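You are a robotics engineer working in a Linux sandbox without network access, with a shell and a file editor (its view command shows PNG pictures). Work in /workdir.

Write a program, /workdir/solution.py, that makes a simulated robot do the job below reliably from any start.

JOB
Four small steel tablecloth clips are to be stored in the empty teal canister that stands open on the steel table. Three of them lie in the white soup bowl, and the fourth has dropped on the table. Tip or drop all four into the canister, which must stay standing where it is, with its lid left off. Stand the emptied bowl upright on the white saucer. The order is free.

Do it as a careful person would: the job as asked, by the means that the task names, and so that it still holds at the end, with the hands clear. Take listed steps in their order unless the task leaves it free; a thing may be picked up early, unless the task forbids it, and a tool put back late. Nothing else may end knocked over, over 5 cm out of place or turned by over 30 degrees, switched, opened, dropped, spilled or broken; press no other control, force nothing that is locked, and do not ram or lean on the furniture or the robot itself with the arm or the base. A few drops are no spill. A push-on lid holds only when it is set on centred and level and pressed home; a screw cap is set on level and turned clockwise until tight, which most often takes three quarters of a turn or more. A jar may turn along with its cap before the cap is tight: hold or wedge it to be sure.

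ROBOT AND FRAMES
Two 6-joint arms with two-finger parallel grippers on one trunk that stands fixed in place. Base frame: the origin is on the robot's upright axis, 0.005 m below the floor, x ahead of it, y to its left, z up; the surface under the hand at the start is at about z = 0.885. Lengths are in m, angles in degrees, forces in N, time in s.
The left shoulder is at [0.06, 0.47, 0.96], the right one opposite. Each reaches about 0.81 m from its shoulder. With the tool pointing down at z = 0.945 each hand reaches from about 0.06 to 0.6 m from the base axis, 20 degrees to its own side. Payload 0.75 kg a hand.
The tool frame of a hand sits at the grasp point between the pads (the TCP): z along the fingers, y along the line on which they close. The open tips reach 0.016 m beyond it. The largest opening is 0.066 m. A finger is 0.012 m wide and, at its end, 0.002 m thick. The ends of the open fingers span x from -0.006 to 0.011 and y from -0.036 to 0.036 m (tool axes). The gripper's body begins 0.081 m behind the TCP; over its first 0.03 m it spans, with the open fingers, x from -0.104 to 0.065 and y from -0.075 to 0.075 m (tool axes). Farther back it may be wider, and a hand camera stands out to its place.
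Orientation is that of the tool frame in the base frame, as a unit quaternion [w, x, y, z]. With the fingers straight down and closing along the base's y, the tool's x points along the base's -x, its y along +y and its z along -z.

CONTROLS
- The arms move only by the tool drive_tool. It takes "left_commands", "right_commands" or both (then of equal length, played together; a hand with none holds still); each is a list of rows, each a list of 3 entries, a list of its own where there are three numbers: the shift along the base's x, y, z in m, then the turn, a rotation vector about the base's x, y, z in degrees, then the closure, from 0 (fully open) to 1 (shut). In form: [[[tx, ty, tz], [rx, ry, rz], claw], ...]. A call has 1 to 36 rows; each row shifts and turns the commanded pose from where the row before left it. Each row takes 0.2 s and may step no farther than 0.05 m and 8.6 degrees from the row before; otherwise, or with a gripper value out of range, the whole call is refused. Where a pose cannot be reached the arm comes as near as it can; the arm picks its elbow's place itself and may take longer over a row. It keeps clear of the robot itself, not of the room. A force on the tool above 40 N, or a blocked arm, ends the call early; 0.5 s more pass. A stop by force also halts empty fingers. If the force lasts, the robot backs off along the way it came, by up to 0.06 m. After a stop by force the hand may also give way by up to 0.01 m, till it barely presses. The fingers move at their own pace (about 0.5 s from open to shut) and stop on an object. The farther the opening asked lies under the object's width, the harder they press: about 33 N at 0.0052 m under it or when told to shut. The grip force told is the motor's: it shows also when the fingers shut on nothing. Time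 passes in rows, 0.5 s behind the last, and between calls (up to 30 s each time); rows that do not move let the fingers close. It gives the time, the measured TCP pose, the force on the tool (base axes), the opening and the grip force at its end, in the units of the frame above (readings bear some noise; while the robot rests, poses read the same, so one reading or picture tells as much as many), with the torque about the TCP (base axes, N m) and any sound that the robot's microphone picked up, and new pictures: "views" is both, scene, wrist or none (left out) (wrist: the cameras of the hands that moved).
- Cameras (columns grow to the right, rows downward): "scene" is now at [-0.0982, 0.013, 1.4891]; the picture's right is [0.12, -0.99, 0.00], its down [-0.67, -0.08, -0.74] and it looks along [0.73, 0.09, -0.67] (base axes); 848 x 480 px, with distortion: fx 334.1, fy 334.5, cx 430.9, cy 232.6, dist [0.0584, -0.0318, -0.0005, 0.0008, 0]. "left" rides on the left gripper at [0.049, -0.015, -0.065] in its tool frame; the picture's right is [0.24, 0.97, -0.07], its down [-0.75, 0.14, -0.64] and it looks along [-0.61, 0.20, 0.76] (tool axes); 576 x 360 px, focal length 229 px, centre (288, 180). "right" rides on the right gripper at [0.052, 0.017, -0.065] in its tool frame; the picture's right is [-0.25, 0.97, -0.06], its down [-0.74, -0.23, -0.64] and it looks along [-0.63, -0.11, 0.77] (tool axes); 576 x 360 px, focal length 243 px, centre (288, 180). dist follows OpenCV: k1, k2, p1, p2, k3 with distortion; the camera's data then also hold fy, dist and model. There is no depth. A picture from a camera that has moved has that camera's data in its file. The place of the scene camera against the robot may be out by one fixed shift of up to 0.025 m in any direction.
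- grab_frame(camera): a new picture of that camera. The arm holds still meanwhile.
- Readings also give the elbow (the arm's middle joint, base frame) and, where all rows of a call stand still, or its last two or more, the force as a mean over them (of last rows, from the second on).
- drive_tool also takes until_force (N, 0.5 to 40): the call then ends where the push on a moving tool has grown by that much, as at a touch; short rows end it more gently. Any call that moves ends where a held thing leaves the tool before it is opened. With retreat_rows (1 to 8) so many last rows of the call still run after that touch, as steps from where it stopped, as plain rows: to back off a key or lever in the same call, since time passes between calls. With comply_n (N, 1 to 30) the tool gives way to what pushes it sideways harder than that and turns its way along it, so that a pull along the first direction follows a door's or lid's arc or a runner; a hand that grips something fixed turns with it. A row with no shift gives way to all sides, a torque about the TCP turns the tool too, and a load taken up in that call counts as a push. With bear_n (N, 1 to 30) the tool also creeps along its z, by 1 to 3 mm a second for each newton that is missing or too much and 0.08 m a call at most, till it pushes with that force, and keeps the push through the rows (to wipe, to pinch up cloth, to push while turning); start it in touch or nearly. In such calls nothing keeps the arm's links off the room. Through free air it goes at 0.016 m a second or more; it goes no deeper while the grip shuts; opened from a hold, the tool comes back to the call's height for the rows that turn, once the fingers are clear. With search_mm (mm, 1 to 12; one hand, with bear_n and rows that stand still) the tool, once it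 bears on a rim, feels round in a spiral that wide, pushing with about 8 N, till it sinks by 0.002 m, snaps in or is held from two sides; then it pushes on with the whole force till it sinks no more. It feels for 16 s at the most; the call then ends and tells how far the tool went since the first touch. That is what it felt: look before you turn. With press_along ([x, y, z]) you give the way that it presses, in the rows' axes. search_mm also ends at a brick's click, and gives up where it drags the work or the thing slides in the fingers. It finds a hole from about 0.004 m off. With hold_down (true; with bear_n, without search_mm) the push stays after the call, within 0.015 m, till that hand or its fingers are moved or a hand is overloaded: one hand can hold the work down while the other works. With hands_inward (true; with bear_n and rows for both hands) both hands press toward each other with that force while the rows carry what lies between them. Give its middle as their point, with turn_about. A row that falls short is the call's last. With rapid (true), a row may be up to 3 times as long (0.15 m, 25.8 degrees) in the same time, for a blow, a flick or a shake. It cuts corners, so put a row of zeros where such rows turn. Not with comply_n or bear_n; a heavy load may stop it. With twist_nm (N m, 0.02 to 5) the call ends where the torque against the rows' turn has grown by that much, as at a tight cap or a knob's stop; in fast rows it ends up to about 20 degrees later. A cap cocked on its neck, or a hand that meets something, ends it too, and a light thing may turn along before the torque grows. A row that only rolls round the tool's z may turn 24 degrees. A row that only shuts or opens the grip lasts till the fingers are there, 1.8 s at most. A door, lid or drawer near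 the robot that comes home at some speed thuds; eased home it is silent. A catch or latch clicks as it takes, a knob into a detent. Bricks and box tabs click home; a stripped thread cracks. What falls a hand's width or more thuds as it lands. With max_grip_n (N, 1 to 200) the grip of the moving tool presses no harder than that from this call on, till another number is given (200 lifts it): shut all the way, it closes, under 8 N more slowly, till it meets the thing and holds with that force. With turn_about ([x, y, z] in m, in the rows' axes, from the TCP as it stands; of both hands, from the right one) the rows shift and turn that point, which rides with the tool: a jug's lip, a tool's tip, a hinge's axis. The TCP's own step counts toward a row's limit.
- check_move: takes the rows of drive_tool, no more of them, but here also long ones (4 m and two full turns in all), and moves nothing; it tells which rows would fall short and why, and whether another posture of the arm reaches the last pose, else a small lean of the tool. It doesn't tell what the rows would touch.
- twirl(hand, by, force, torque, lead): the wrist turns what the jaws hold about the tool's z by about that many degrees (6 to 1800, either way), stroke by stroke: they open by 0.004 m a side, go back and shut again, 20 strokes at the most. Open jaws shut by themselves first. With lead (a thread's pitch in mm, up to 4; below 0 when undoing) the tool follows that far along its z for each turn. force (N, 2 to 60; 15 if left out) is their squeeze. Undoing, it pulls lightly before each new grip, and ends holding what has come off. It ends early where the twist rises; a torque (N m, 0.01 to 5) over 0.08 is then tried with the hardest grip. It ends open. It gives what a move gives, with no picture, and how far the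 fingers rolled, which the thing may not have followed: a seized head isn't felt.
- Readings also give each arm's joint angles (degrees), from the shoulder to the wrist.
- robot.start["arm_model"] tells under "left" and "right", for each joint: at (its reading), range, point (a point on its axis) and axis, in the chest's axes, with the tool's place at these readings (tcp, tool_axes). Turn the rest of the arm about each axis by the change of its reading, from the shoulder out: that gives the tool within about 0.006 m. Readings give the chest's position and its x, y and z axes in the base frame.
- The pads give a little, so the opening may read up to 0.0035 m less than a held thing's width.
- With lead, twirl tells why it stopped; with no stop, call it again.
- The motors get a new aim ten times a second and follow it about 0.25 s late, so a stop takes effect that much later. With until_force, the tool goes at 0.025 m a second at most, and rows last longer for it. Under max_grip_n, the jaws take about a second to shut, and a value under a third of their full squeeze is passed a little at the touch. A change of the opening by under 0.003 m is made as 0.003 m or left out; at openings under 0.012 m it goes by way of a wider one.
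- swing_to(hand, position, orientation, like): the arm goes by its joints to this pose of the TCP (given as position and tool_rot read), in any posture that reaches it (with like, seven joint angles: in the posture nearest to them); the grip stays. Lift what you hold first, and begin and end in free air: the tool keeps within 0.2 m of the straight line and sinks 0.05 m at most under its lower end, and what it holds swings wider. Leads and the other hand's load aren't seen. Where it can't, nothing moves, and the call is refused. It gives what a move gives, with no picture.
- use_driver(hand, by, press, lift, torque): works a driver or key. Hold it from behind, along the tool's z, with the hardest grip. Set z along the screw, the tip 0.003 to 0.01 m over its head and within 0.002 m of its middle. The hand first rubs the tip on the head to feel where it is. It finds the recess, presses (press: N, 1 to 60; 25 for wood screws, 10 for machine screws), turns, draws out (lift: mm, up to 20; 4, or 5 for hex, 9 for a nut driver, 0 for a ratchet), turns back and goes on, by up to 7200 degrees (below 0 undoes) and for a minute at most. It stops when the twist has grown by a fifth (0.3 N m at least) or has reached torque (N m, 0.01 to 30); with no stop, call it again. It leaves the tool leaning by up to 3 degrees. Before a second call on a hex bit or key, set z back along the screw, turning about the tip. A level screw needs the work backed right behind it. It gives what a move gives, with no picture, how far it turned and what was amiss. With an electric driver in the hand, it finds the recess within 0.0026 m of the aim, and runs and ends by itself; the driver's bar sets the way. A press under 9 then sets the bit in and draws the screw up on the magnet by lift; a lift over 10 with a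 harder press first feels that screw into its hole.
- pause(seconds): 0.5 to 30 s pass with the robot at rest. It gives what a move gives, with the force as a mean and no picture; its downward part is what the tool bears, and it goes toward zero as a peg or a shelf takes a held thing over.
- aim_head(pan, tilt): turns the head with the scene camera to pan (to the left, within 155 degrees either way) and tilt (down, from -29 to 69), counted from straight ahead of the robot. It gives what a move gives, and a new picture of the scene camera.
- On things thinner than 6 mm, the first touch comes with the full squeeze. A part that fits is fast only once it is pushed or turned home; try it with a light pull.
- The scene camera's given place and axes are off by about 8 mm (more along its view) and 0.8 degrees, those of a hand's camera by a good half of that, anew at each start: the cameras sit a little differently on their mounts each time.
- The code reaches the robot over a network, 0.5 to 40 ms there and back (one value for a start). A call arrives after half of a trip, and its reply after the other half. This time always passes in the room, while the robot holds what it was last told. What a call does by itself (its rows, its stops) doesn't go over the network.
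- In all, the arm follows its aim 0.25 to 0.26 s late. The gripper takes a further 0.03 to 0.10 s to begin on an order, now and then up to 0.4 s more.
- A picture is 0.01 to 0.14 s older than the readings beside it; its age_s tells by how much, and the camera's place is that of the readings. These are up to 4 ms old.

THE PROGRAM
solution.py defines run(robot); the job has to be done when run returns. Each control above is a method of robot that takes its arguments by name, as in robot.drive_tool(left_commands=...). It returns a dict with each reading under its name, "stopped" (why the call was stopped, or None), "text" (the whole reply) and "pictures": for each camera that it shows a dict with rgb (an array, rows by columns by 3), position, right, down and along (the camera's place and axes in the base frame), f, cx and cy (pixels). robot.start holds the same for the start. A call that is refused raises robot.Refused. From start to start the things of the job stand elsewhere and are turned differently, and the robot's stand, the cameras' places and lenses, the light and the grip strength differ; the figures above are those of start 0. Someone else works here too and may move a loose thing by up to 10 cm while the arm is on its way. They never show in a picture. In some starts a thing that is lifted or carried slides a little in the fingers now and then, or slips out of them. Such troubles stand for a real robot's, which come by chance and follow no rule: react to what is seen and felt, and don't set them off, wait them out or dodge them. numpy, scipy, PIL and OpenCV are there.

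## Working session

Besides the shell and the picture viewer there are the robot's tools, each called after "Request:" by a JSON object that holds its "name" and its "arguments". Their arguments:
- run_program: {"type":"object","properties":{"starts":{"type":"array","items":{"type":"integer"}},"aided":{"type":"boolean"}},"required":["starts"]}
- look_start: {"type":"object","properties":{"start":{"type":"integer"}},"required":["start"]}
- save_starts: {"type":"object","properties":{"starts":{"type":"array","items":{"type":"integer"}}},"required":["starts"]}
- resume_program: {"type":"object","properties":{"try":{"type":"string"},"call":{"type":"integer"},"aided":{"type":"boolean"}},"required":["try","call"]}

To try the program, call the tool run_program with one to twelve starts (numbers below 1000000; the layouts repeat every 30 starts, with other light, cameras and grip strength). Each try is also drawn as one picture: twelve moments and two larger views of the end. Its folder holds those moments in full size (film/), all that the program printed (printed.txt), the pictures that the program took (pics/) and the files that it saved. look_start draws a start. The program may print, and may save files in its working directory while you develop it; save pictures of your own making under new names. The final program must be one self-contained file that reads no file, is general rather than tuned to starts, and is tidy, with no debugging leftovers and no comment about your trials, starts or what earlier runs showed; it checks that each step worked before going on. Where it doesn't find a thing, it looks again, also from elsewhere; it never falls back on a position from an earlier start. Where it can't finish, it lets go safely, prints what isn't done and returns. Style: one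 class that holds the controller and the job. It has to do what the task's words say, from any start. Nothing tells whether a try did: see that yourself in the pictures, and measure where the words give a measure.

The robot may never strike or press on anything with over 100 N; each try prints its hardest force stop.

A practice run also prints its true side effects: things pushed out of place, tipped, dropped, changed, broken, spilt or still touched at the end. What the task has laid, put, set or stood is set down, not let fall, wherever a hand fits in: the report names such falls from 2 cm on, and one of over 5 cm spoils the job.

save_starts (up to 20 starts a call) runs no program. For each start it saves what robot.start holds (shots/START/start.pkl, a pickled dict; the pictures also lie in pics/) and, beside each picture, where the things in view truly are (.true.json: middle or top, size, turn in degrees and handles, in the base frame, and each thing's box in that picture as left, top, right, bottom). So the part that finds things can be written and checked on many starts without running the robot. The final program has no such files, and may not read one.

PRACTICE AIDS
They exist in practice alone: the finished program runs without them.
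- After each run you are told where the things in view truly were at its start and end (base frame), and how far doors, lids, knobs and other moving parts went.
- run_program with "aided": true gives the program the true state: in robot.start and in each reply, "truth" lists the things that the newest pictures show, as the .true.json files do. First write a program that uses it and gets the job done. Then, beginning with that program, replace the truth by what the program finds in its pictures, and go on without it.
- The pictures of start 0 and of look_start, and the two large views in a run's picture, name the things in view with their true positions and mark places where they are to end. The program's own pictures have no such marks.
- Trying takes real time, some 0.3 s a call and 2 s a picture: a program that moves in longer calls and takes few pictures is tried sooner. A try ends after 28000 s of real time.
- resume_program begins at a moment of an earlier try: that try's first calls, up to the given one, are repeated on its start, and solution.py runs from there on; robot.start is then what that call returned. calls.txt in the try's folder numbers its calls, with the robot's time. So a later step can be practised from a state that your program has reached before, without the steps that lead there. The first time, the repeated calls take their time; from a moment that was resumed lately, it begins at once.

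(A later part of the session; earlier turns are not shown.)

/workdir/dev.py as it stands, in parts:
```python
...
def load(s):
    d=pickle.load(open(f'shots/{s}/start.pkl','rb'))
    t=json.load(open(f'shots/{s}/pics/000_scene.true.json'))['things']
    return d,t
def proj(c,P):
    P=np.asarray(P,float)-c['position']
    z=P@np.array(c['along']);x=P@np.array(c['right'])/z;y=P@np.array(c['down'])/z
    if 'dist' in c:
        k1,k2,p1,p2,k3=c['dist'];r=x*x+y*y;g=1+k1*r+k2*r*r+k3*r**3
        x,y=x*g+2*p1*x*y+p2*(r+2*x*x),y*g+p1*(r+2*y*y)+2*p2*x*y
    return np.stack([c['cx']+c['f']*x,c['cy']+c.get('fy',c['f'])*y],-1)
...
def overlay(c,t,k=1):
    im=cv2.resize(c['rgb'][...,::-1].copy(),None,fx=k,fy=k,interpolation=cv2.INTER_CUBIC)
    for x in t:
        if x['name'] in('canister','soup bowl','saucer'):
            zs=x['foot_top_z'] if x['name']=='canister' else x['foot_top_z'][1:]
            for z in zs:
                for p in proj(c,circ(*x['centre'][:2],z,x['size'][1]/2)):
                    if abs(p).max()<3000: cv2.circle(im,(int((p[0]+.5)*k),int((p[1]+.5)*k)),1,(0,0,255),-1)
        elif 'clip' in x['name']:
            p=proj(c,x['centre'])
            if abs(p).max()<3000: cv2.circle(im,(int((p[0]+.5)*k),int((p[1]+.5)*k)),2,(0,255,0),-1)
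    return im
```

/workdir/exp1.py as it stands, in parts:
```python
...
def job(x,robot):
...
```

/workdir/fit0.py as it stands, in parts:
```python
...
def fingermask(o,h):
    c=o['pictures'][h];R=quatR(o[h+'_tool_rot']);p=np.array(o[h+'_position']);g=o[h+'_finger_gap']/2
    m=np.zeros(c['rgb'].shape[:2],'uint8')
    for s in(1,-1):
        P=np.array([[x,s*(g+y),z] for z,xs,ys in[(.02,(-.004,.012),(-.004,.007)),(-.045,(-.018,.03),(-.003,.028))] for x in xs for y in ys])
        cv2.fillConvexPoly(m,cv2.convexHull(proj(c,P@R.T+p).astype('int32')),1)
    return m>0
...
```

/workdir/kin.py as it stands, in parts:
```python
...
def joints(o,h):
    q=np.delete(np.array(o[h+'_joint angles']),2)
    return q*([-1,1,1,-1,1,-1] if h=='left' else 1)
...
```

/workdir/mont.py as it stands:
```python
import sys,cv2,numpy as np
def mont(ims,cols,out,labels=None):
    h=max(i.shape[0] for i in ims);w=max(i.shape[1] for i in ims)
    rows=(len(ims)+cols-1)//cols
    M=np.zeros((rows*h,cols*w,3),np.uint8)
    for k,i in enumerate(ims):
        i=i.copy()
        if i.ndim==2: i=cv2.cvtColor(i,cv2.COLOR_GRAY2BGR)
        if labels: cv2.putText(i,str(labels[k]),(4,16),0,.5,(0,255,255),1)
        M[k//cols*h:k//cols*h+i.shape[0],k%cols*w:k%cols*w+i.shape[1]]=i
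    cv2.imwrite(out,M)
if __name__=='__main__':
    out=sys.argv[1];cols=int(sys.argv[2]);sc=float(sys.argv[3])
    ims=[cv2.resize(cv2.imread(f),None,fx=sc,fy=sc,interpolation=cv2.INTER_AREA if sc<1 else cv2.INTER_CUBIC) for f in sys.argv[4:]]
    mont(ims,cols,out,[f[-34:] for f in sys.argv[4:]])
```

View /workdir/v/a.png

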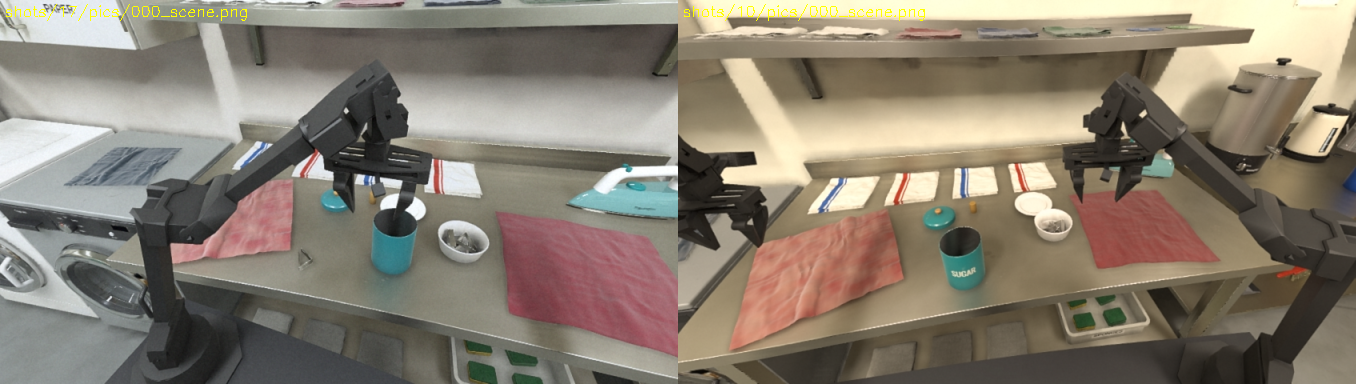

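```bash
mkdir -p /workdir/src && cd /workdir && cat > src/a_head.py <<'E'
"""Store four tablecloth clips in the canister and stand the emptied bowl on the saucer.

The arms first view the canister, the bowl and the saucer from several postures. The
outlines in those pictures give the things' places, the table's height and the errors of
the joints and cameras. The bowl is then taken by its wall, tipped over the canister and
stood on the saucer; loose clips are pinched by one strip and dropped in.

Lengths are in m and angles in degrees. Joints are counted as on the right arm.
"""
from types import SimpleNamespace

import cv2
import numpy as np
from scipy.optimize import least_squares
from scipy.spatial.transform import Rotation

UP = np.array([0.0, 0.0, 1.0])

# The arms.
SHOULDER = {"left": np.array([0.06, 0.47, 0.96]), "right": np.array([0.06, -0.47, 0.96])}
SENSE = {"left": np.array([-1, 1, 1, -1, 1, -1]), "right": np.ones(6)}
UPPER_ARM, FOREARM, HAND = np.array([0.05955, 0.0, 0.3]), 0.3, 0.1997
STRETCH = np.linalg.norm(UPPER_ARM) + FOREARM
JOINT_LOW = np.array([-175, -104, 2, -175, -105, -175.0])
JOINT_HIGH = np.array([175, 70, 178, 175, 126, 175.0])
REST = np.array([0, -17, 80, 0, 112, 0.0])
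OPEN = 0.066
# A joint trails its command: by friction, and by degrees per metre of a weight's lever.
FRICTION_LAG = np.array([0.2, 0.8, 0.45, 0.2, 0.25, 0.3])
ARM_SAG = np.array([0, 2.8, 1.2, 0, 0, 0])
LOAD_SAG = np.array([0, 2.0, 0.5, 3.0, 0, 15.0])
# The hand as balls (x, y, z, radius in tool axes); a finger's y counts from its pad.
FINGER_BALLS = np.array([[0.004, 0.003, 0.008, 0.007], [0.005, 0.005, -0.012, 0.013],
                         [0.007, 0.009, -0.038, 0.020], [0.007, 0.012, -0.062, 0.022]])
BODY_BALLS = np.array([[0, 0.056, -0.086, 0.027], [0, -0.056, -0.086, 0.027],
                       [0, 0.02, -0.09, 0.036], [0, -0.02, -0.09, 0.036],
                       [0, 0, -0.125, 0.036], [-0.01, 0, -0.16, 0.04],
                       [-0.082, 0, -0.105, 0.034], [-0.045, 0, -0.12, 0.025]])

# The round things: profile (radius, height), and the arcs of their outlines as (radius,
# height, picture feature, its sign inward, part: near arc, far arc or upright sides).
PROFILE = {"canister": np.array([[0.053, 0], [0.053, 0.135]]),
           "bowl": np.array([[0.038, 0], [0.052, 0.013], [0.062, 0.057]]),
           "saucer": np.array([[0.045, 0], [0.072, 0.016]])}
OUTLINE = {"canister": [(0.0514, 0.1336, "dark", 1, "far"), (0.0509, 0.1337, "teal", -1, "near"),
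                        (0.0521, 0.0013, "teal", 1, "near"), (0.0523, 0.135, "teal", 1, "sides")],
           "bowl": [(0.0618, 0.0553, "white", 1, "far"), (0.0617, 0.054, "white", 1, "near"),
                    (0.0516, 0.0128, "white", 1, "near")],
           "saucer": [(0.0715, 0.0149, "white", 1, "far"), (0.0717, 0.0138, "white", 1, "near")]}
RADIUS = {name: profile[-1, 0] for name, profile in PROFILE.items()}
HEIGHT = {name: profile[-1, 1] for name, profile in PROFILE.items()}
SAUCER_WELL = 0.009
BOWL_FLARE = 12.0
NOMINAL_TABLE = 0.885

# A clip is three strips round a circle: (outward direction, shift along the strip).
CLIP_STRIPS = ((270.0, 0.0115), (180.0, -0.006), (57.5, -0.002))
CLIP_INRADIUS, CLIP_HEIGHT = 0.0138, 0.013


def turn(axis, degrees):
    """Rotation matrices about x, y or z (axis 0, 1, 2)."""
    angle = np.radians(np.asarray(degrees, float))
    i, j = (axis + 1) % 3, (axis + 2) % 3
    matrix = np.zeros(angle.shape + (3, 3))
    matrix[..., axis, axis] = 1
    matrix[..., i, i] = matrix[..., j, j] = np.cos(angle)
    matrix[..., j, i] = np.sin(angle)
    matrix[..., i, j] = -np.sin(angle)
    return matrix


def twist(vector):
    """Rotation matrices from rotation vectors."""
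    vector = np.asarray(vector, float)
    matrix = Rotation.from_rotvec(vector.reshape(-1, 3), degrees=True).as_matrix()
    return matrix.reshape(vector.shape + (3,))


def twist_between(start, end):
    return Rotation.from_matrix(end @ start.T).as_rotvec(degrees=True)


def apply(matrix, vector):
    return (matrix @ np.asarray(vector, float)[..., None])[..., 0]


def heading(vector):
    return np.degrees(np.arctan2(vector[..., 1], vector[..., 0]))


def span(vector):
    """Length in the horizontal plane."""
    return np.hypot(vector[..., 0], vector[..., 1])


def ring(radius, height, count=24):
    return turn(2, np.arange(count) * 360 / count) @ [radius, 0, height]


def grid(*axes):
    """Every combination of the given values, one to a row."""
    return np.stack(np.meshgrid(*axes, indexing="ij"), -1).reshape(-1, len(axes)).astype(float)


def chain(hand, joints):
    """Elbow, wrist, TCP and tool axes at these joint angles."""
    q = np.moveaxis(np.asarray(joints, float), -1, 0)
    axes = turn(2, q[0]) @ turn(1, q[1])
    elbow = SHOULDER[hand] + axes @ UPPER_ARM
    axes = axes @ turn(1, q[2])
    wrist = elbow + FOREARM * axes[..., 2]
    axes = axes @ turn(2, q[3]) @ turn(1, q[4]) @ turn(2, q[5])
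    return elbow, wrist, wrist + HAND * axes[..., 2], axes


def forward(hand, joints):
    return chain(hand, joints)[2:]


def inverse(hand, tcp, axes):
    """Joint angles with the elbow up; the arm is straight where the pose is too far."""
    wrist = tcp - HAND * axes[..., 2] - SHOULDER[hand]
    far, upper = np.linalg.norm(wrist, axis=-1), np.linalg.norm(UPPER_ARM)

    def corner(side, opposite):
        cosine = (side ** 2 + far ** 2 - opposite ** 2) / (2 * side * far)
        return np.degrees(np.arccos(np.clip(cosine, -1, 1)))

    line = np.degrees(np.arctan2(span(wrist), wrist[..., 2]))
    shoulder = line - corner(upper, FOREARM) - np.degrees(np.arctan2(UPPER_ARM[0], UPPER_ARM[2]))
    forearm = line + corner(FOREARM, upper)
    rest = np.swapaxes(turn(2, heading(wrist)) @ turn(1, forearm), -1, -2) @ axes
    bend = np.degrees(np.arccos(np.clip(rest[..., 2, 2], -1, 1)))
    roll = np.degrees(np.arctan2(rest[..., 2, 1], -rest[..., 2, 0]))
    return np.stack([heading(wrist), shoulder, forearm - shoulder, heading(rest[..., 2]), bend, roll], -1)


def freedom(joints):
    """Degrees left to a joint's end, a straight elbow or a straight wrist."""
    ends = np.minimum(joints - JOINT_LOW, JOINT_HIGH - joints).min(-1) - 4
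    return np.minimum(ends, np.minimum(joints[..., 2] - 29, joints[..., 4] - 20))


def project(camera, points):
    """Pixels (column, row) of points in the base frame."""
    local = (points - camera.position) @ camera.axes
    depth = np.maximum(local[..., 2], 0.004)
    x, y = local[..., 0] / depth, local[..., 1] / depth
    lens = camera.lens
    if "dist" in lens:
        k1, k2, p1, p2, k3 = lens["dist"]
        r2 = np.minimum(x * x + y * y, 2.5)
        gain = 1 + r2 * (k1 + r2 * (k2 + r2 * k3))
        x, y = (x * gain + 2 * p1 * x * y + p2 * (r2 + 2 * x * x),
                y * gain + 2 * p2 * x * y + p1 * (r2 + 2 * y * y))
    return np.stack([lens["cx"] + lens["f"] * x, lens["cy"] + lens.get("fy", lens["f"]) * y], -1)


def sample(image, pixels):
    """Values of a float picture at a 2-D array of pixels; NaN outside it."""
    return cv2.remap(image, pixels.astype(np.float32), None, cv2.INTER_LINEAR,
                     borderMode=cv2.BORDER_CONSTANT, borderValue=np.nan)


class ClipJob:
    """The controller and the job. A step that did not work raises RuntimeError."""

    def __init__(self, robot):
        self.robot = robot
        self.reading = robot.start
        # Per arm: joint offsets, then shift and turn of its camera; for the head: shift and turn.
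        self.errors = {"left": np.zeros(12), "right": np.zeros(12), "scene": np.zeros(6)}
        self.hands = []
        self.table = NOMINAL_TABLE
        self.places = {}
        self.held = None
        self.opening = {hand: OPEN for hand in SHOULDER}
        self.trend = {hand: np.zeros(6) for hand in SHOULDER}
        self.loaded = None
        self.thuds = 0
        self.bowl_views = []
        self.rng = np.random.default_rng(0)
        self.mounts = {}
        for hand in SHOULDER:
            camera = self.camera(self.view(hand, robot.start))
            tcp, axes = forward(hand, self.joints(hand))
            self.mounts[hand] = SimpleNamespace(position=(camera.position - tcp) @ axes,
                                                axes=axes.T @ camera.axes, lens=camera.lens)

    # ---------------------------------------------------------------- the arms

    @staticmethod
    def read_joints(hand, reading):
        return np.delete(reading[hand + "_joint angles"], 2) * SENSE[hand]

    def joints(self, hand):
        """Where the joints truly are."""
        return self.read_joints(hand, self.reading) + self.errors[hand][:6]

    def gap(self, hand):
        return self.reading[hand + "_finger_gap"]

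    def balls(self, hand, joints, gap):
        """Middles and radii of balls that fill the arm: fingers, camera, the rest."""
        elbow, wrist, tcp, axes = chain(hand, joints)
        finger = FINGER_BALLS + [0, gap / 2, 0, 0]
        lens = np.append(self.mounts[hand].position + self.errors[hand][6:9], 0.013)
        local = np.vstack([finger, finger * [1, -1, 1, 1], lens, BODY_BALLS])
        middles = [tcp[..., None, :] + local[:, :3] @ np.swapaxes(axes, -1, -2)]
        for end, other in ((wrist, elbow), (elbow, SHOULDER[hand])):
            shares = np.arange(8)[:, None] / 8
            middles.append(end[..., None, :] + shares * (other - end)[..., None, :])
        radii = np.r_[local[:, 3], [0.046] * 3, [0.03] * 5, [0.045] * 8]
        return np.concatenate(middles, -2), radii

E
cat > src/c_vision.py <<'E'
    # ---------------------------------------------------------------- pictures

    def view(self, name, reading):
        """A picture with its features and the arms' readings at that moment."""
        picture = reading["pictures"][name]
        red, green, blue = cv2.split(cv2.GaussianBlur(np.float32(picture["rgb"]) / 255, (0, 0), 0.6))
        features = {"dark": -np.sqrt(red), "teal": green + blue - 2 * red,
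                    "white": np.minimum(np.minimum(red, green), blue),
                    "shade": np.log((red + green + blue) / 3 + 0.08)}
        return SimpleNamespace(name=name, picture=picture, features=features,
                               joints={hand: self.read_joints(hand, self.reading) for hand in SHOULDER},
                               gaps={hand: self.gap(hand) for hand in SHOULDER})

    def look(self, *names):
        return [self.view(name, self.robot.grab_frame(camera=name)) for name in names]

    def camera(self, view, errors=None):
        """Where the camera of a view truly was."""
        error = (errors or self.errors)[view.name]
        position = np.asarray(view.picture["position"], float)
        axes = np.column_stack([view.picture[key] for key in ("right", "down", "along")])
        if view.name == "scene":
            position, axes = position + error[:3], twist(error[3:]) @ axes
        else:
            joints = view.joints[view.name]
            (read_tcp, tcp), (read_axes, tool) = forward(view.name, [joints, joints + error[:6]])
            position = tcp + tool @ ((position - read_tcp) @ read_axes + error[6:9])
            axes = tool @ twist(error[9:]) @ read_axes.T @ axes
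        return SimpleNamespace(position=position, axes=axes, lens=view.picture)

    @staticmethod
    def blot(mask, camera, points):
        """Mark the convex outline of these points in a mask."""
        pixels = np.clip(project(camera, points), -9000, 9000)
        cv2.fillConvexPoly(mask, cv2.convexHull(np.rint(pixels).astype(np.int32)), 1)

    def finger_mask(self, hand, gap):
        """What its own fingers hide from a hand's camera."""
        mount = self.mounts[hand]
        mask = np.zeros(mount.lens["rgb"].shape[:2], np.uint8)
        slack = 0.003 if hand in self.hands else 0.006
        wedge = np.vstack([grid([-slack, 0.008 + slack], [-slack, 0.002 + slack], [0.015 + slack]),
                           grid([-0.015 - slack, 0.028 + slack], [-slack, 0.024 + slack], [-0.035, -0.06])])
        for side in (1, -1):
            self.blot(mask, mount, (wedge + [0, gap / 2, 0]) * [1, side, 1] - self.errors[hand][6:9])
        return mask

    def pose(self, name, view):
        """Foot and axes of a round thing at the moment of a view."""
        if name == "bowl" and self.held:
            hand = self.held.hand
            tcp, axes = forward(hand, view.joints[hand] + self.errors[hand][:6])
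            return tcp + axes @ self.held.foot, axes @ self.held.axes
        return self.places[name], np.eye(3)

    def hidden(self, view, things):
        """Mask of the arms and of these round things."""
        camera = self.camera(view)
        if view.name == "scene":
            mask = np.zeros(view.picture["rgb"].shape[:2], np.uint8)
        else:
            mask = self.finger_mask(view.name, view.gaps[view.name])
        ball = np.vstack([ring(1, 0, 8), ring(0.7, 0.7, 8), ring(0.7, -0.7, 8), UP, -UP])
        for hand in set(SHOULDER) - {view.name}:
            middles, radii = self.balls(hand, view.joints[hand] + self.errors[hand][:6], view.gaps[hand])
            for middle, radius in zip(middles, radii):
                if (middle - camera.position) @ camera.axes[:, 2] > 2 * radius:
                    self.blot(mask, camera, middle + (radius + 0.003) * ball)
        for name in things:
            foot, axes = self.pose(name, view)
            skin = np.vstack([ring(radius + 0.003, height) for radius, height in PROFILE[name]])
            if (foot - camera.position) @ camera.axes[:, 2] > 0:
                self.blot(mask, camera, foot + skin @ axes.T)
        return mask > 0

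    def uncovered(self, view, name):
        """The features that show a round thing, NaN where something else may be in the way."""
        others = {"canister": ["bowl"] if self.held else [], "bowl": [] if self.held else ["canister"],
                  "saucer": ["canister", "bowl"]}[name]
        mask = self.hidden(view, [other for other in others if other in self.places])
        return {arc[2]: np.where(mask, np.float32("nan"), view.features[arc[2]]) for arc in OUTLINE[name]}

    # ---------------------------------------------------------------- round things

    @staticmethod
    def outline(name, camera, feet, axes, count):
        """For many poses, arc by arc: own points, their pixels, outward normals and weights."""
        eye = apply(np.swapaxes(axes, -1, -2), camera.position - feet)
        share = (np.arange(count) + 0.5) * 2 / count - 1
        for radius, height, feature, sign, part in OUTLINE[name]:
            toward = heading(eye)[:, None]
            flare = np.tan(np.radians(BOWL_FLARE)) * (eye[:, 2] - height) if name == "bowl" else 0
            half = np.degrees(np.arccos(np.clip((radius + flare) / span(eye), 0, 1)))[:, None]
            if part == "near":
                angle, weight, rise = toward + half * share, half / 90, 1
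            elif part == "far":
                angle, weight, rise = toward + 180 + (180 - half) * share, 2 - half / 90, 1
            else:
                angle, weight, rise = toward + half * np.sign(share), half / 90, np.abs(share)
            cos, sin = np.cos(np.radians(angle)), np.sin(np.radians(angle))
            out = np.stack([cos, sin, 0 * cos], -1)
            along = UP if part == "sides" else np.stack([-sin, cos, 0 * cos], -1)
            own = radius * out + np.multiply.outer(height * rise, UP)
            pixels, ahead, outside = (project(camera, feet[:, None] + points @ np.swapaxes(axes, -1, -2))
                                      for points in (own, own + 1e-4 * along, own + 1e-4 * out))
            normal = (ahead - pixels)[..., ::-1] * [1, -1]
            normal /= np.linalg.norm(normal, axis=-1, keepdims=True) + 1e-12
            normal *= np.sign(np.sum(normal * (outside - pixels), -1, keepdims=True))
            yield feature, sign, own, pixels, normal, np.broadcast_to(weight, angle.shape)

    def contrast(self, name, camera, features, feet, axes, blur):
        """For many poses, how well the outline stands out, give or take blur metres."""
        depth = np.maximum((feet - camera.position) @ camera.axes[:, 2], 0.05)
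        step = np.maximum(1.5, blur * camera.lens["f"] / depth)[:, None, None]
        total = 0
        for feature, sign, _, pixels, normal, weight in self.outline(name, camera, feet, axes, 12):
            image = features[feature]
            rise = sign * (sample(image, pixels - step * normal) - sample(image, pixels + step * normal))
            total = total + np.mean(weight * np.nan_to_num(np.clip(rise / 0.18, -0.2, 1) - 0.3), 1)
        return total / len(OUTLINE[name])

    def edges(self, name, camera, features, foot, axes, reach):
        """Edges within reach pixels of an outline, as rows (own point, pixel, normal, weight),
        and how many points of the outline are in view."""
        rows, in_view = [], 0
        steps = np.arange(-reach - 1.5, reach + 1.6, 0.5)
        for feature, sign, *arrays in self.outline(name, camera, foot[None], axes[None], 26):
            own, pixels, normal, weight = (array[0] for array in arrays)
            profile = sign * sample(features[feature], pixels[:, None] + steps[:, None] * normal[:, None])
            seen = np.isfinite(profile[:, np.abs(steps) < 2]).all(1) & (weight > 0.25)
            drop, offsets = np.nan_to_num(profile[:, :-4] - profile[:, 4:]), steps[2:-2]
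            best = (drop * (1 - 0.3 * (offsets / reach) ** 2))[:, 1:-1].argmax(1) + 1
            before, peak, after = (drop[np.arange(len(best)), best + k] for k in (-1, 0, 1))
            fine = np.clip(0.25 * (before - after) / np.minimum(before - 2 * peak + after, -1e-6), -0.5, 0.5)
            found = pixels + normal * (offsets[best] + fine)[:, None]
            rows.append(np.c_[own, found, normal, np.minimum(1, peak / 0.12)][seen & (peak > 0.035)])
            in_view += seen.sum()
        return np.vstack(rows), in_view

    @staticmethod
    def misfit(camera, edges, foot, axes):
        """Weighted pixels between found edges and the outline at a pose."""
        pixels = project(camera, foot + edges[:, :3] @ axes.T)
        return np.sum((pixels - edges[:, 3:5]) * edges[:, 5:7], 1) * edges[:, 7]

    def fit(self, name, views, pose_of, trials, spread, blur):
        """Take the best of the trial values for pose_of and refine it on the edges. Gives the
        values, the outline points that the pictures bear out, and the points in view."""
        looks = [(self.camera(view), self.uncovered(view, name)) for view in views]
        score = sum(self.contrast(name, *look, *pose_of(trials), blur) for look in looks)
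        values = trials[np.argmax(score - 0.01 * np.sum((trials / spread) ** 2, 1))]
        for reach in (2 * blur, blur, 0.003):
            foot, axes = pose_of(values)
            found = []
            for camera, features in looks:
                per_mm = camera.lens["f"] / max((foot - camera.position) @ camera.axes[:, 2], 0.05) / 1000
                edges, in_view = self.edges(name, camera, features, foot, axes, max(2, 1000 * reach * per_mm))
                found.append((camera, edges, in_view, max(1, 1.5 * per_mm)))

            def residuals(values):
                pose = pose_of(values)
                return np.concatenate([self.misfit(camera, edges, *pose) / scale
                                       for camera, edges, _, scale in found] + [values / spread])

            values = least_squares(residuals, values, loss="cauchy", x_scale=spread, max_nfev=15).x
        weights = np.concatenate([edges[:, 7] for _, edges, _, _ in found])
        agreeing = np.sum(np.abs(residuals(values)[:len(weights)]) < weights)
        return values, agreeing, sum(in_view for _, _, in_view, _ in found)

    def find(self, name, views, about, within, loose=False):
        """Search for a round thing that stands near a point. A loose fit also lets it lean
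        and rise, for a camera that is not yet calibrated."""
        spread = np.array([1, 1, 0.02, 3, 3] if loose else [1, 1, 0.001, 0.2, 0.2])
        steps = np.arange(-within, within + 1e-6, 0.006)

        def pose_of(values):
            return about + values[..., :3], turn(0, values[..., 3]) @ turn(1, values[..., 4])

        trials = grid(steps, steps, [0], [0], [0])
        values, agreeing, in_view = self.fit(name, views, pose_of, trials, spread, 0.007 if loose else 0.004)
        foot, axes = pose_of(values)
        return SimpleNamespace(foot=foot, axes=axes, in_view=in_view, support=agreeing / max(in_view, 22))

    # ---------------------------------------------------------------- calibration

    def find_things(self, view):
        """Find the round things anywhere before the robot in a view of the head's camera."""
        self.places = {}
        about, within = np.array([0.55, 0.0, self.table]), 0.51
        for name in PROFILE:
            found = self.find(name, [view], about, within, loose=True)
            if found.support < 0.5:
                return False
            eye = self.camera(view).position
            rim = found.foot + HEIGHT[name] * found.axes[:, 2]
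            rim += (rim - eye) * (self.table + HEIGHT[name] - rim[2]) / (rim - eye)[2]
            self.places[name] = rim - HEIGHT[name] * UP
        return True

    def adjust(self, sightings):
        """Fit the errors of joints and cameras, the places and the table to all edges at once."""
        arm = [1.0, 1.0, 1.2, 3, 3, 3, 0.006, 0.004, 0.007, 0.35, 0.35, 0.35]
        spread = np.r_[arm, arm, [0.018] * 3, [0.6] * 3, [1.0] * 6, 0.015]

        def unpack(values):
            errors = {"left": values[:12], "right": values[12:24], "scene": values[24:30]}
            feet = np.c_[values[30:36].reshape(3, 2), np.full(3, NOMINAL_TABLE + values[36])]
            return errors, dict(zip(PROFILE, feet))

        def residuals(values):
            errors, places = unpack(values)
            parts = []
            for view, seen in sightings:
                camera = self.camera(view, errors)
                parts += [self.misfit(camera, edges, places[name], np.eye(3)) for name, edges in seen.items()]
            pixels = np.concatenate(parts)
            return np.r_[pixels / (1 + pixels ** 2) ** 0.3, 1.5 * values / spread]

        values = np.concatenate([self.errors[key] for key in ("left", "right", "scene")]
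                                + [self.places[name][:2] for name in PROFILE] + [[self.table - NOMINAL_TABLE]])
        values = least_squares(residuals, values, x_scale="jac", max_nfev=25, ftol=1e-4).x
        self.errors, self.places = unpack(values)
        self.table = NOMINAL_TABLE + values[36]

    def calibrate(self, views):
        """Work from the canister, which is hard to mistake, to all outlines. Tells for each
        camera what share of the outlines in its views then agrees."""
        sightings = [(view, {}) for view in views]
        for names, within in ((["canister"], 0.09), (["bowl", "saucer"], 0.036)):
            for view, seen in sightings:
                for name in PROFILE if view.name == "scene" else names:
                    found = self.find(name, [view], self.places[name], within, loose=True)
                    if found.support > 0.55 and found.in_view > 30:
                        seen[name], _ = self.edges(name, self.camera(view), self.uncovered(view, name),
                                                   found.foot, found.axes, 2)
            self.adjust(sightings)
        for reach in (4, 2):
            counts = {view.name: np.zeros(2) for view in views}
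            for view, seen in sightings:
                camera = self.camera(view)
                for name, foot in self.places.items():
                    edges, in_view = self.edges(name, camera, self.uncovered(view, name), foot, np.eye(3), reach)
                    seen[name] = edges
                    close = np.abs(self.misfit(camera, edges, foot, np.eye(3))) < 1.2 * edges[:, 7]
                    counts[view.name] += close.sum(), in_view
            self.adjust(sightings)
        return {name: agreeing / max(in_view, 100) for name, (agreeing, in_view) in counts.items()}

E
cat > off.py <<'E'
import glob,time
from dev import *
np.set_printoptions(linewidth=200,suppress=True)
exec(''.join(open(f).read() for f in sorted(glob.glob('/workdir/src/[a-y]_*.py'))))
def job_of(start): return ClipJob(SimpleNamespace(start=start))
def view_of(j,o,n): j.reading=o; return j.view(n,o)
def truth_places(t): return {x['name'].split()[-1]:np.r_[x['centre'][:2],x['foot_top_z'][0]] for x in t if 'size' in x}
E
cat > t3.py <<'E'
from off import *
for s in range(30):
    d,t=load(s);j=job_of(d);v=j.view('scene',d);T=truth_places(t);t0=time.time()
    sup=[];f0=j.find
    def f(*a,**k): r=f0(*a,**k);sup.append((round(r.support,2),int(r.in_view)));return r
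    j.find=f
    ok=j.find_things(v);print(s,ok,[((j.places[n]-T[n])[:2]*1000).round().tolist() for n in j.places],[(float(a),b) for a,b in sup],round(time.time()-t0,1))
E
python3 t3.py
```

```text
0 True [[-9.0, -11.0], [-10.0, -8.0], [-9.0, -12.0]] [(0.97, 104), (1.0, 78), (1.0, 52)] 1.1
1 True [[-55.0, 13.0], [-53.0, 23.0], [-62.0, 20.0]] [(0.95, 104), (1.0, 78), (1.0, 36)] 0.9
2 True [[-10.0, 10.0], [-12.0, 13.0], [-10.0, 8.0]] [(0.95, 104), (1.0, 51), (1.0, 43)] 1.0
3 True [[-40.0, 19.0], [-41.0, 26.0], [-44.0, 20.0]] [(0.94, 104), (1.0, 78), (1.0, 38)] 0.9
4 True [[-10.0, -12.0], [-8.0, -11.0], [-2.0, -11.0]] [(0.98, 104), (0.99, 78), (1.0, 36)] 1.0
5 True [[-33.0, -31.0], [-31.0, -20.0], [-31.0, -24.0]] [(0.97, 104), (1.0, 78), (1.0, 52)] 1.0
6 True [[2.0, 22.0], [6.0, 25.0], [8.0, 26.0]] [(0.93, 104), (1.0, 73), (0.96, 52)] 0.9
7 False [[-21.0, 18.0], [-15.0, 21.0]] [(0.95, 104), (0.99, 78), (0.37, 52)] 1.0
8 True [[3.0, -7.0], [6.0, -4.0], [9.0, -5.0]] [(0.93, 104), (0.97, 78), (0.98, 44)] 0.9
9 True [[-41.0, -25.0], [-47.0, -19.0], [-53.0, -26.0]] [(0.94, 104), (1.0, 78), (0.98, 52)] 0.9
10 True [[8.0, -17.0], [8.0, -14.0], [10.0, -16.0]] [(0.96, 104), (1.0, 78), (1.0, 40)] 1.0
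11 True [[-29.0, 6.0], [-30.0, 18.0], [-40.0, 12.0]] [(0.95, 104), (1.0, 78), (1.0, 52)] 1.1
12 True [[-4.0, -7.0], [-3.0, -3.0], [-5.0, -5.0]] [(0.95, 104), (1.0, 78), (1.0, 41)] 1.0
13 True [[-15.0, -8.0], [98.0, 51.0], [108.0, 159.0]] [(0.9, 104), (0.65, 78), (0.56, 52)] 1.0
14 True [[-18.0, -9.0], [-22.0, -4.0], [-19.0, -7.0]] [(0.95, 104), (1.0, 78), (1.0, 52)] 0.9
15 True [[-7.0, 6.0], [-4.0, 12.0], [-6.0, 11.0]] [(0.93, 104), (1.0, 78), (1.0, 52)] 0.9
16 True [[-8.0, 5.0], [-8.0, 6.0], [-6.0, 7.0]] [(0.95, 104), (1.0, 78), (0.96, 47)] 0.9
17 False [[19.0, -8.0], [27.0, -8.0]] [(0.93, 87), (1.0, 78), (0.37, 52)] 0.9
18 True [[-15.0, -0.0], [-15.0, 5.0], [-14.0, 4.0]] [(0.96, 104), (0.99, 78), (1.0, 47)] 1.0
19 True [[-38.0, -8.0], [-47.0, 4.0], [-49.0, -3.0]] [(0.96, 104), (1.0, 78), (1.0, 50)] 0.9
20 True [[-49.0, 3.0], [-49.0, 13.0], [-54.0, 13.0]] [(0.92, 104), (0.9, 78), (0.95, 42)] 1.0
21 True [[-21.0, -11.0], [-21.0, -4.0], [-23.0, -6.0]] [(0.91, 104), (1.0, 78), (1.0, 52)] 1.0
22 True [[9.0, 2.0], [10.0, 4.0], [13.0, 2.0]] [(0.94, 104), (1.0, 72), (1.0, 36)] 1.0
23 True [[-20.0, -1.0], [-21.0, 8.0], [-19.0, 4.0]] [(0.94, 104), (0.97, 78), (1.0, 41)] 1.0
24 True [[-12.0, 4.0], [-12.0, 10.0], [-13.0, 7.0]] [(0.92, 104), (0.97, 78), (0.98, 52)] 0.9
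25 True [[-11.0, 7.0], [-12.0, 16.0], [-11.0, 9.0]] [(0.96, 104), (1.0, 78), (1.0, 36)] 1.0
26 True [[-39.0, 15.0], [-41.0, 21.0], [-42.0, 23.0]] [(0.95, 104), (0.95, 78), (0.95, 40)] 0.9
27 True [[-39.0, 7.0], [-37.0, 15.0], [-39.0, 14.0]] [(0.95, 104), (0.99, 78), (1.0, 40)] 1.0
28 True [[-18.0, -12.0], [-19.0, -8.0], [-16.0, -10.0]] [(0.96, 104), (1.0, 78), (0.94, 35)] 1.0
29 True [[-44.0, 3.0], [-46.0, 11.0], [-50.0, 6.0]] [(0.95, 104), (1.0, 78), (1.0, 38)] 1.0
```

```bash
cd /workdir && ls && ls src runs && cat src/a_head.py
```

```text
cal.pkl
cal2.pkl
dev.py
exp1.py
fit0.py
fit1.py
fit2.py
fit3.py
kin.py
mont.py
off.py
pics
plan0.py
runs
shots
solution.py
src
start0
t1.py
t2.py
t3.py
tab.py
v
runs:
003_start0
004_start11
004_start3
004_start8

src:
a_head.py
c_vision.py
"""Store four tablecloth clips in the canister and stand the emptied bowl on the saucer.

The arms first view the canister, the bowl and the saucer from several postures. The
outlines in those pictures give the things' places, the table's height and the errors of
the joints and cameras. The bowl is then taken by its wall, tipped over the canister and
stood on the saucer; loose clips are pinched by one strip and dropped in.

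Lengths are in m and angles in degrees. Joints are counted as on the right arm.
"""
from types import SimpleNamespace

import cv2
import numpy as np
from scipy.optimize import least_squares
from scipy.spatial.transform import Rotation

UP = np.array([0.0, 0.0, 1.0])

# The arms.
SHOULDER = {"left": np.array([0.06, 0.47, 0.96]), "right": np.array([0.06, -0.47, 0.96])}
SENSE = {"left": np.array([-1, 1, 1, -1, 1, -1]), "right": np.ones(6)}
UPPER_ARM, FOREARM, HAND = np.array([0.05955, 0.0, 0.3]), 0.3, 0.1997
STRETCH = np.linalg.norm(UPPER_ARM) + FOREARM
JOINT_LOW = np.array([-175, -104, 2, -175, -105, -175.0])
JOINT_HIGH = np.array([175, 70, 178, 175, 126, 175.0])
REST = np.array([0, -17, 80, 0, 112, 0.0])
OPEN = 0.066
# A joint trails its command: by friction, and by degrees per metre of a weight's lever.
FRICTION_LAG = np.array([0.2, 0.8, 0.45, 0.2, 0.25, 0.3])
ARM_SAG = np.array([0, 2.8, 1.2, 0, 0, 0])
LOAD_SAG = np.array([0, 2.0, 0.5, 3.0, 0, 15.0])
# The hand as balls (x, y, z, radius in tool axes); a finger's y counts from its pad.
FINGER_BALLS = np.array([[0.004, 0.003, 0.008, 0.007], [0.005, 0.005, -0.012, 0.013],
                         [0.007, 0.009, -0.038, 0.020], [0.007, 0.012, -0.062, 0.022]])
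BODY_BALLS = np.array([[0, 0.056, -0.086, 0.027], [0, -0.056, -0.086, 0.027],
                       [0, 0.02, -0.09, 0.036], [0, -0.02, -0.09, 0.036],
                       [0, 0, -0.125, 0.036], [-0.01, 0, -0.16, 0.04],
                       [-0.082, 0, -0.105, 0.034], [-0.045, 0, -0.12, 0.025]])

# The round things: profile (radius, height), and the arcs of their outlines as (radius,
# height, picture feature, its sign inward, part: near arc, far arc or upright sides).
PROFILE = {"canister": np.array([[0.053, 0], [0.053, 0.135]]),
           "bowl": np.array([[0.038, 0], [0.052, 0.013], [0.062, 0.057]]),
           "saucer": np.array([[0.045, 0], [0.072, 0.016]])}
OUTLINE = {"canister": [(0.0514, 0.1336, "dark", 1, "far"), (0.0509, 0.1337, "teal", -1, "near"),
                        (0.0521, 0.0013, "teal", 1, "near"), (0.0523, 0.135, "teal", 1, "sides")],
           "bowl": [(0.0618, 0.0553, "white", 1, "far"), (0.0617, 0.054, "white", 1, "near"),
                    (0.0516, 0.0128, "white", 1, "near")],
           "saucer": [(0.0715, 0.0149, "white", 1, "far"), (0.0717, 0.0138, "white", 1, "near")]}
RADIUS = {name: profile[-1, 0] for name, profile in PROFILE.items()}
HEIGHT = {name: profile[-1, 1] for name, profile in PROFILE.items()}
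SAUCER_WELL = 0.009
BOWL_FLARE = 12.0
NOMINAL_TABLE = 0.885

# A clip is three strips round a circle: (outward direction, shift along the strip).
CLIP_STRIPS = ((270.0, 0.0115), (180.0, -0.006), (57.5, -0.002))
CLIP_INRADIUS, CLIP_HEIGHT = 0.0138, 0.013


def turn(axis, degrees):
    """Rotation matrices about x, y or z (axis 0, 1, 2)."""
    angle = np.radians(np.asarray(degrees, float))
    i, j = (axis + 1) % 3, (axis + 2) % 3
    matrix = np.zeros(angle.shape + (3, 3))
    matrix[..., axis, axis] = 1
    matrix[..., i, i] = matrix[..., j, j] = np.cos(angle)
    matrix[..., j, i] = np.sin(angle)
    matrix[..., i, j] = -np.sin(angle)
    return matrix


def twist(vector):
    """Rotation matrices from rotation vectors."""
    vector = np.asarray(vector, float)
    matrix = Rotation.from_rotvec(vector.reshape(-1, 3), degrees=True).as_matrix()
    return matrix.reshape(vector.shape + (3,))


def twist_between(start, end):
    return Rotation.from_matrix(end @ start.T).as_rotvec(degrees=True)


def apply(matrix, vector):
    return (matrix @ np.asarray(vector, float)[..., None])[..., 0]


def heading(vector):
    return np.degrees(np.arctan2(vector[..., 1], vector[..., 0]))


def span(vector):
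    """Length in the horizontal plane."""
    return np.hypot(vector[..., 0], vector[..., 1])


def ring(radius, height, count=24):
    return turn(2, np.arange(count) * 360 / count) @ [radius, 0, height]


def grid(*axes):
    """Every combination of the given values, one to a row."""
    return np.stack(np.meshgrid(*axes, indexing="ij"), -1).reshape(-1, len(axes)).astype(float)


def chain(hand, joints):
    """Elbow, wrist, TCP and tool axes at these joint angles."""
    q = np.moveaxis(np.asarray(joints, float), -1, 0)
    axes = turn(2, q[0]) @ turn(1, q[1])
    elbow = SHOULDER[hand] + axes @ UPPER_ARM
    axes = axes @ turn(1, q[2])
    wrist = elbow + FOREARM * axes[..., 2]
    axes = axes @ turn(2, q[3]) @ turn(1, q[4]) @ turn(2, q[5])
    return elbow, wrist, wrist + HAND * axes[..., 2], axes


def forward(hand, joints):
    return chain(hand, joints)[2:]


def inverse(hand, tcp, axes):
    """Joint angles with the elbow up; the arm is straight where the pose is too far."""
    wrist = tcp - HAND * axes[..., 2] - SHOULDER[hand]
    far, upper = np.linalg.norm(wrist, axis=-1), np.linalg.norm(UPPER_ARM)

    def corner(side, opposite):
        cosine = (side ** 2 + far ** 2 - opposite ** 2) / (2 * side * far)
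        return np.degrees(np.arccos(np.clip(cosine, -1, 1)))

    line = np.degrees(np.arctan2(span(wrist), wrist[..., 2]))
    shoulder = line - corner(upper, FOREARM) - np.degrees(np.arctan2(UPPER_ARM[0], UPPER_ARM[2]))
    forearm = line + corner(FOREARM, upper)
    rest = np.swapaxes(turn(2, heading(wrist)) @ turn(1, forearm), -1, -2) @ axes
    bend = np.degrees(np.arccos(np.clip(rest[..., 2, 2], -1, 1)))
    roll = np.degrees(np.arctan2(rest[..., 2, 1], -rest[..., 2, 0]))
    return np.stack([heading(wrist), shoulder, forearm - shoulder, heading(rest[..., 2]), bend, roll], -1)


def freedom(joints):
    """Degrees left to a joint's end, a straight elbow or a straight wrist."""
    ends = np.minimum(joints - JOINT_LOW, JOINT_HIGH - joints).min(-1) - 4
    return np.minimum(ends, np.minimum(joints[..., 2] - 29, joints[..., 4] - 20))


def project(camera, points):
    """Pixels (column, row) of points in the base frame."""
    local = (points - camera.position) @ camera.axes
    depth = np.maximum(local[..., 2], 0.004)
    x, y = local[..., 0] / depth, local[..., 1] / depth
    lens = camera.lens
    if "dist" in lens:
        k1, k2, p1, p2, k3 = lens["dist"]
        r2 = np.minimum(x * x + y * y, 2.5)
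        gain = 1 + r2 * (k1 + r2 * (k2 + r2 * k3))
        x, y = (x * gain + 2 * p1 * x * y + p2 * (r2 + 2 * x * x),
                y * gain + 2 * p2 * x * y + p1 * (r2 + 2 * y * y))
    return np.stack([lens["cx"] + lens["f"] * x, lens["cy"] + lens.get("fy", lens["f"]) * y], -1)


def sample(image, pixels):
    """Values of a float picture at a 2-D array of pixels; NaN outside it."""
    return cv2.remap(image, pixels.astype(np.float32), None, cv2.INTER_LINEAR,
                     borderMode=cv2.BORDER_CONSTANT, borderValue=np.nan)


class ClipJob:
    """The controller and the job. A step that did not work raises RuntimeError."""

    def __init__(self, robot):
        self.robot = robot
        self.reading = robot.start
        # Per arm: joint offsets, then shift and turn of its camera; for the head: shift and turn.
        self.errors = {"left": np.zeros(12), "right": np.zeros(12), "scene": np.zeros(6)}
        self.hands = []
        self.table = NOMINAL_TABLE
        self.places = {}
        self.held = None
        self.opening = {hand: OPEN for hand in SHOULDER}
        self.trend = {hand: np.zeros(6) for hand in SHOULDER}
        self.loaded = None
        self.thuds = 0
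        self.bowl_views = []
        self.rng = np.random.default_rng(0)
        self.mounts = {}
        for hand in SHOULDER:
            camera = self.camera(self.view(hand, robot.start))
            tcp, axes = forward(hand, self.joints(hand))
            self.mounts[hand] = SimpleNamespace(position=(camera.position - tcp) @ axes,
                                                axes=axes.T @ camera.axes, lens=camera.lens)

    # ---------------------------------------------------------------- the arms

    @staticmethod
    def read_joints(hand, reading):
        return np.delete(reading[hand + "_joint angles"], 2) * SENSE[hand]

    def joints(self, hand):
        """Where the joints truly are."""
        return self.read_joints(hand, self.reading) + self.errors[hand][:6]

    def gap(self, hand):
        return self.reading[hand + "_finger_gap"]

    def balls(self, hand, joints, gap):
        """Middles and radii of balls that fill the arm: fingers, camera, the rest."""
        elbow, wrist, tcp, axes = chain(hand, joints)
        finger = FINGER_BALLS + [0, gap / 2, 0, 0]
        lens = np.append(self.mounts[hand].position + self.errors[hand][6:9], 0.013)
        local = np.vstack([finger, finger * [1, -1, 1, 1], lens, BODY_BALLS])
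        middles = [tcp[..., None, :] + local[:, :3] @ np.swapaxes(axes, -1, -2)]
        for end, other in ((wrist, elbow), (elbow, SHOULDER[hand])):
            shares = np.arange(8)[:, None] / 8
            middles.append(end[..., None, :] + shares * (other - end)[..., None, :])
        radii = np.r_[local[:, 3], [0.046] * 3, [0.03] * 5, [0.045] * 8]
        return np.concatenate(middles, -2), radii
```

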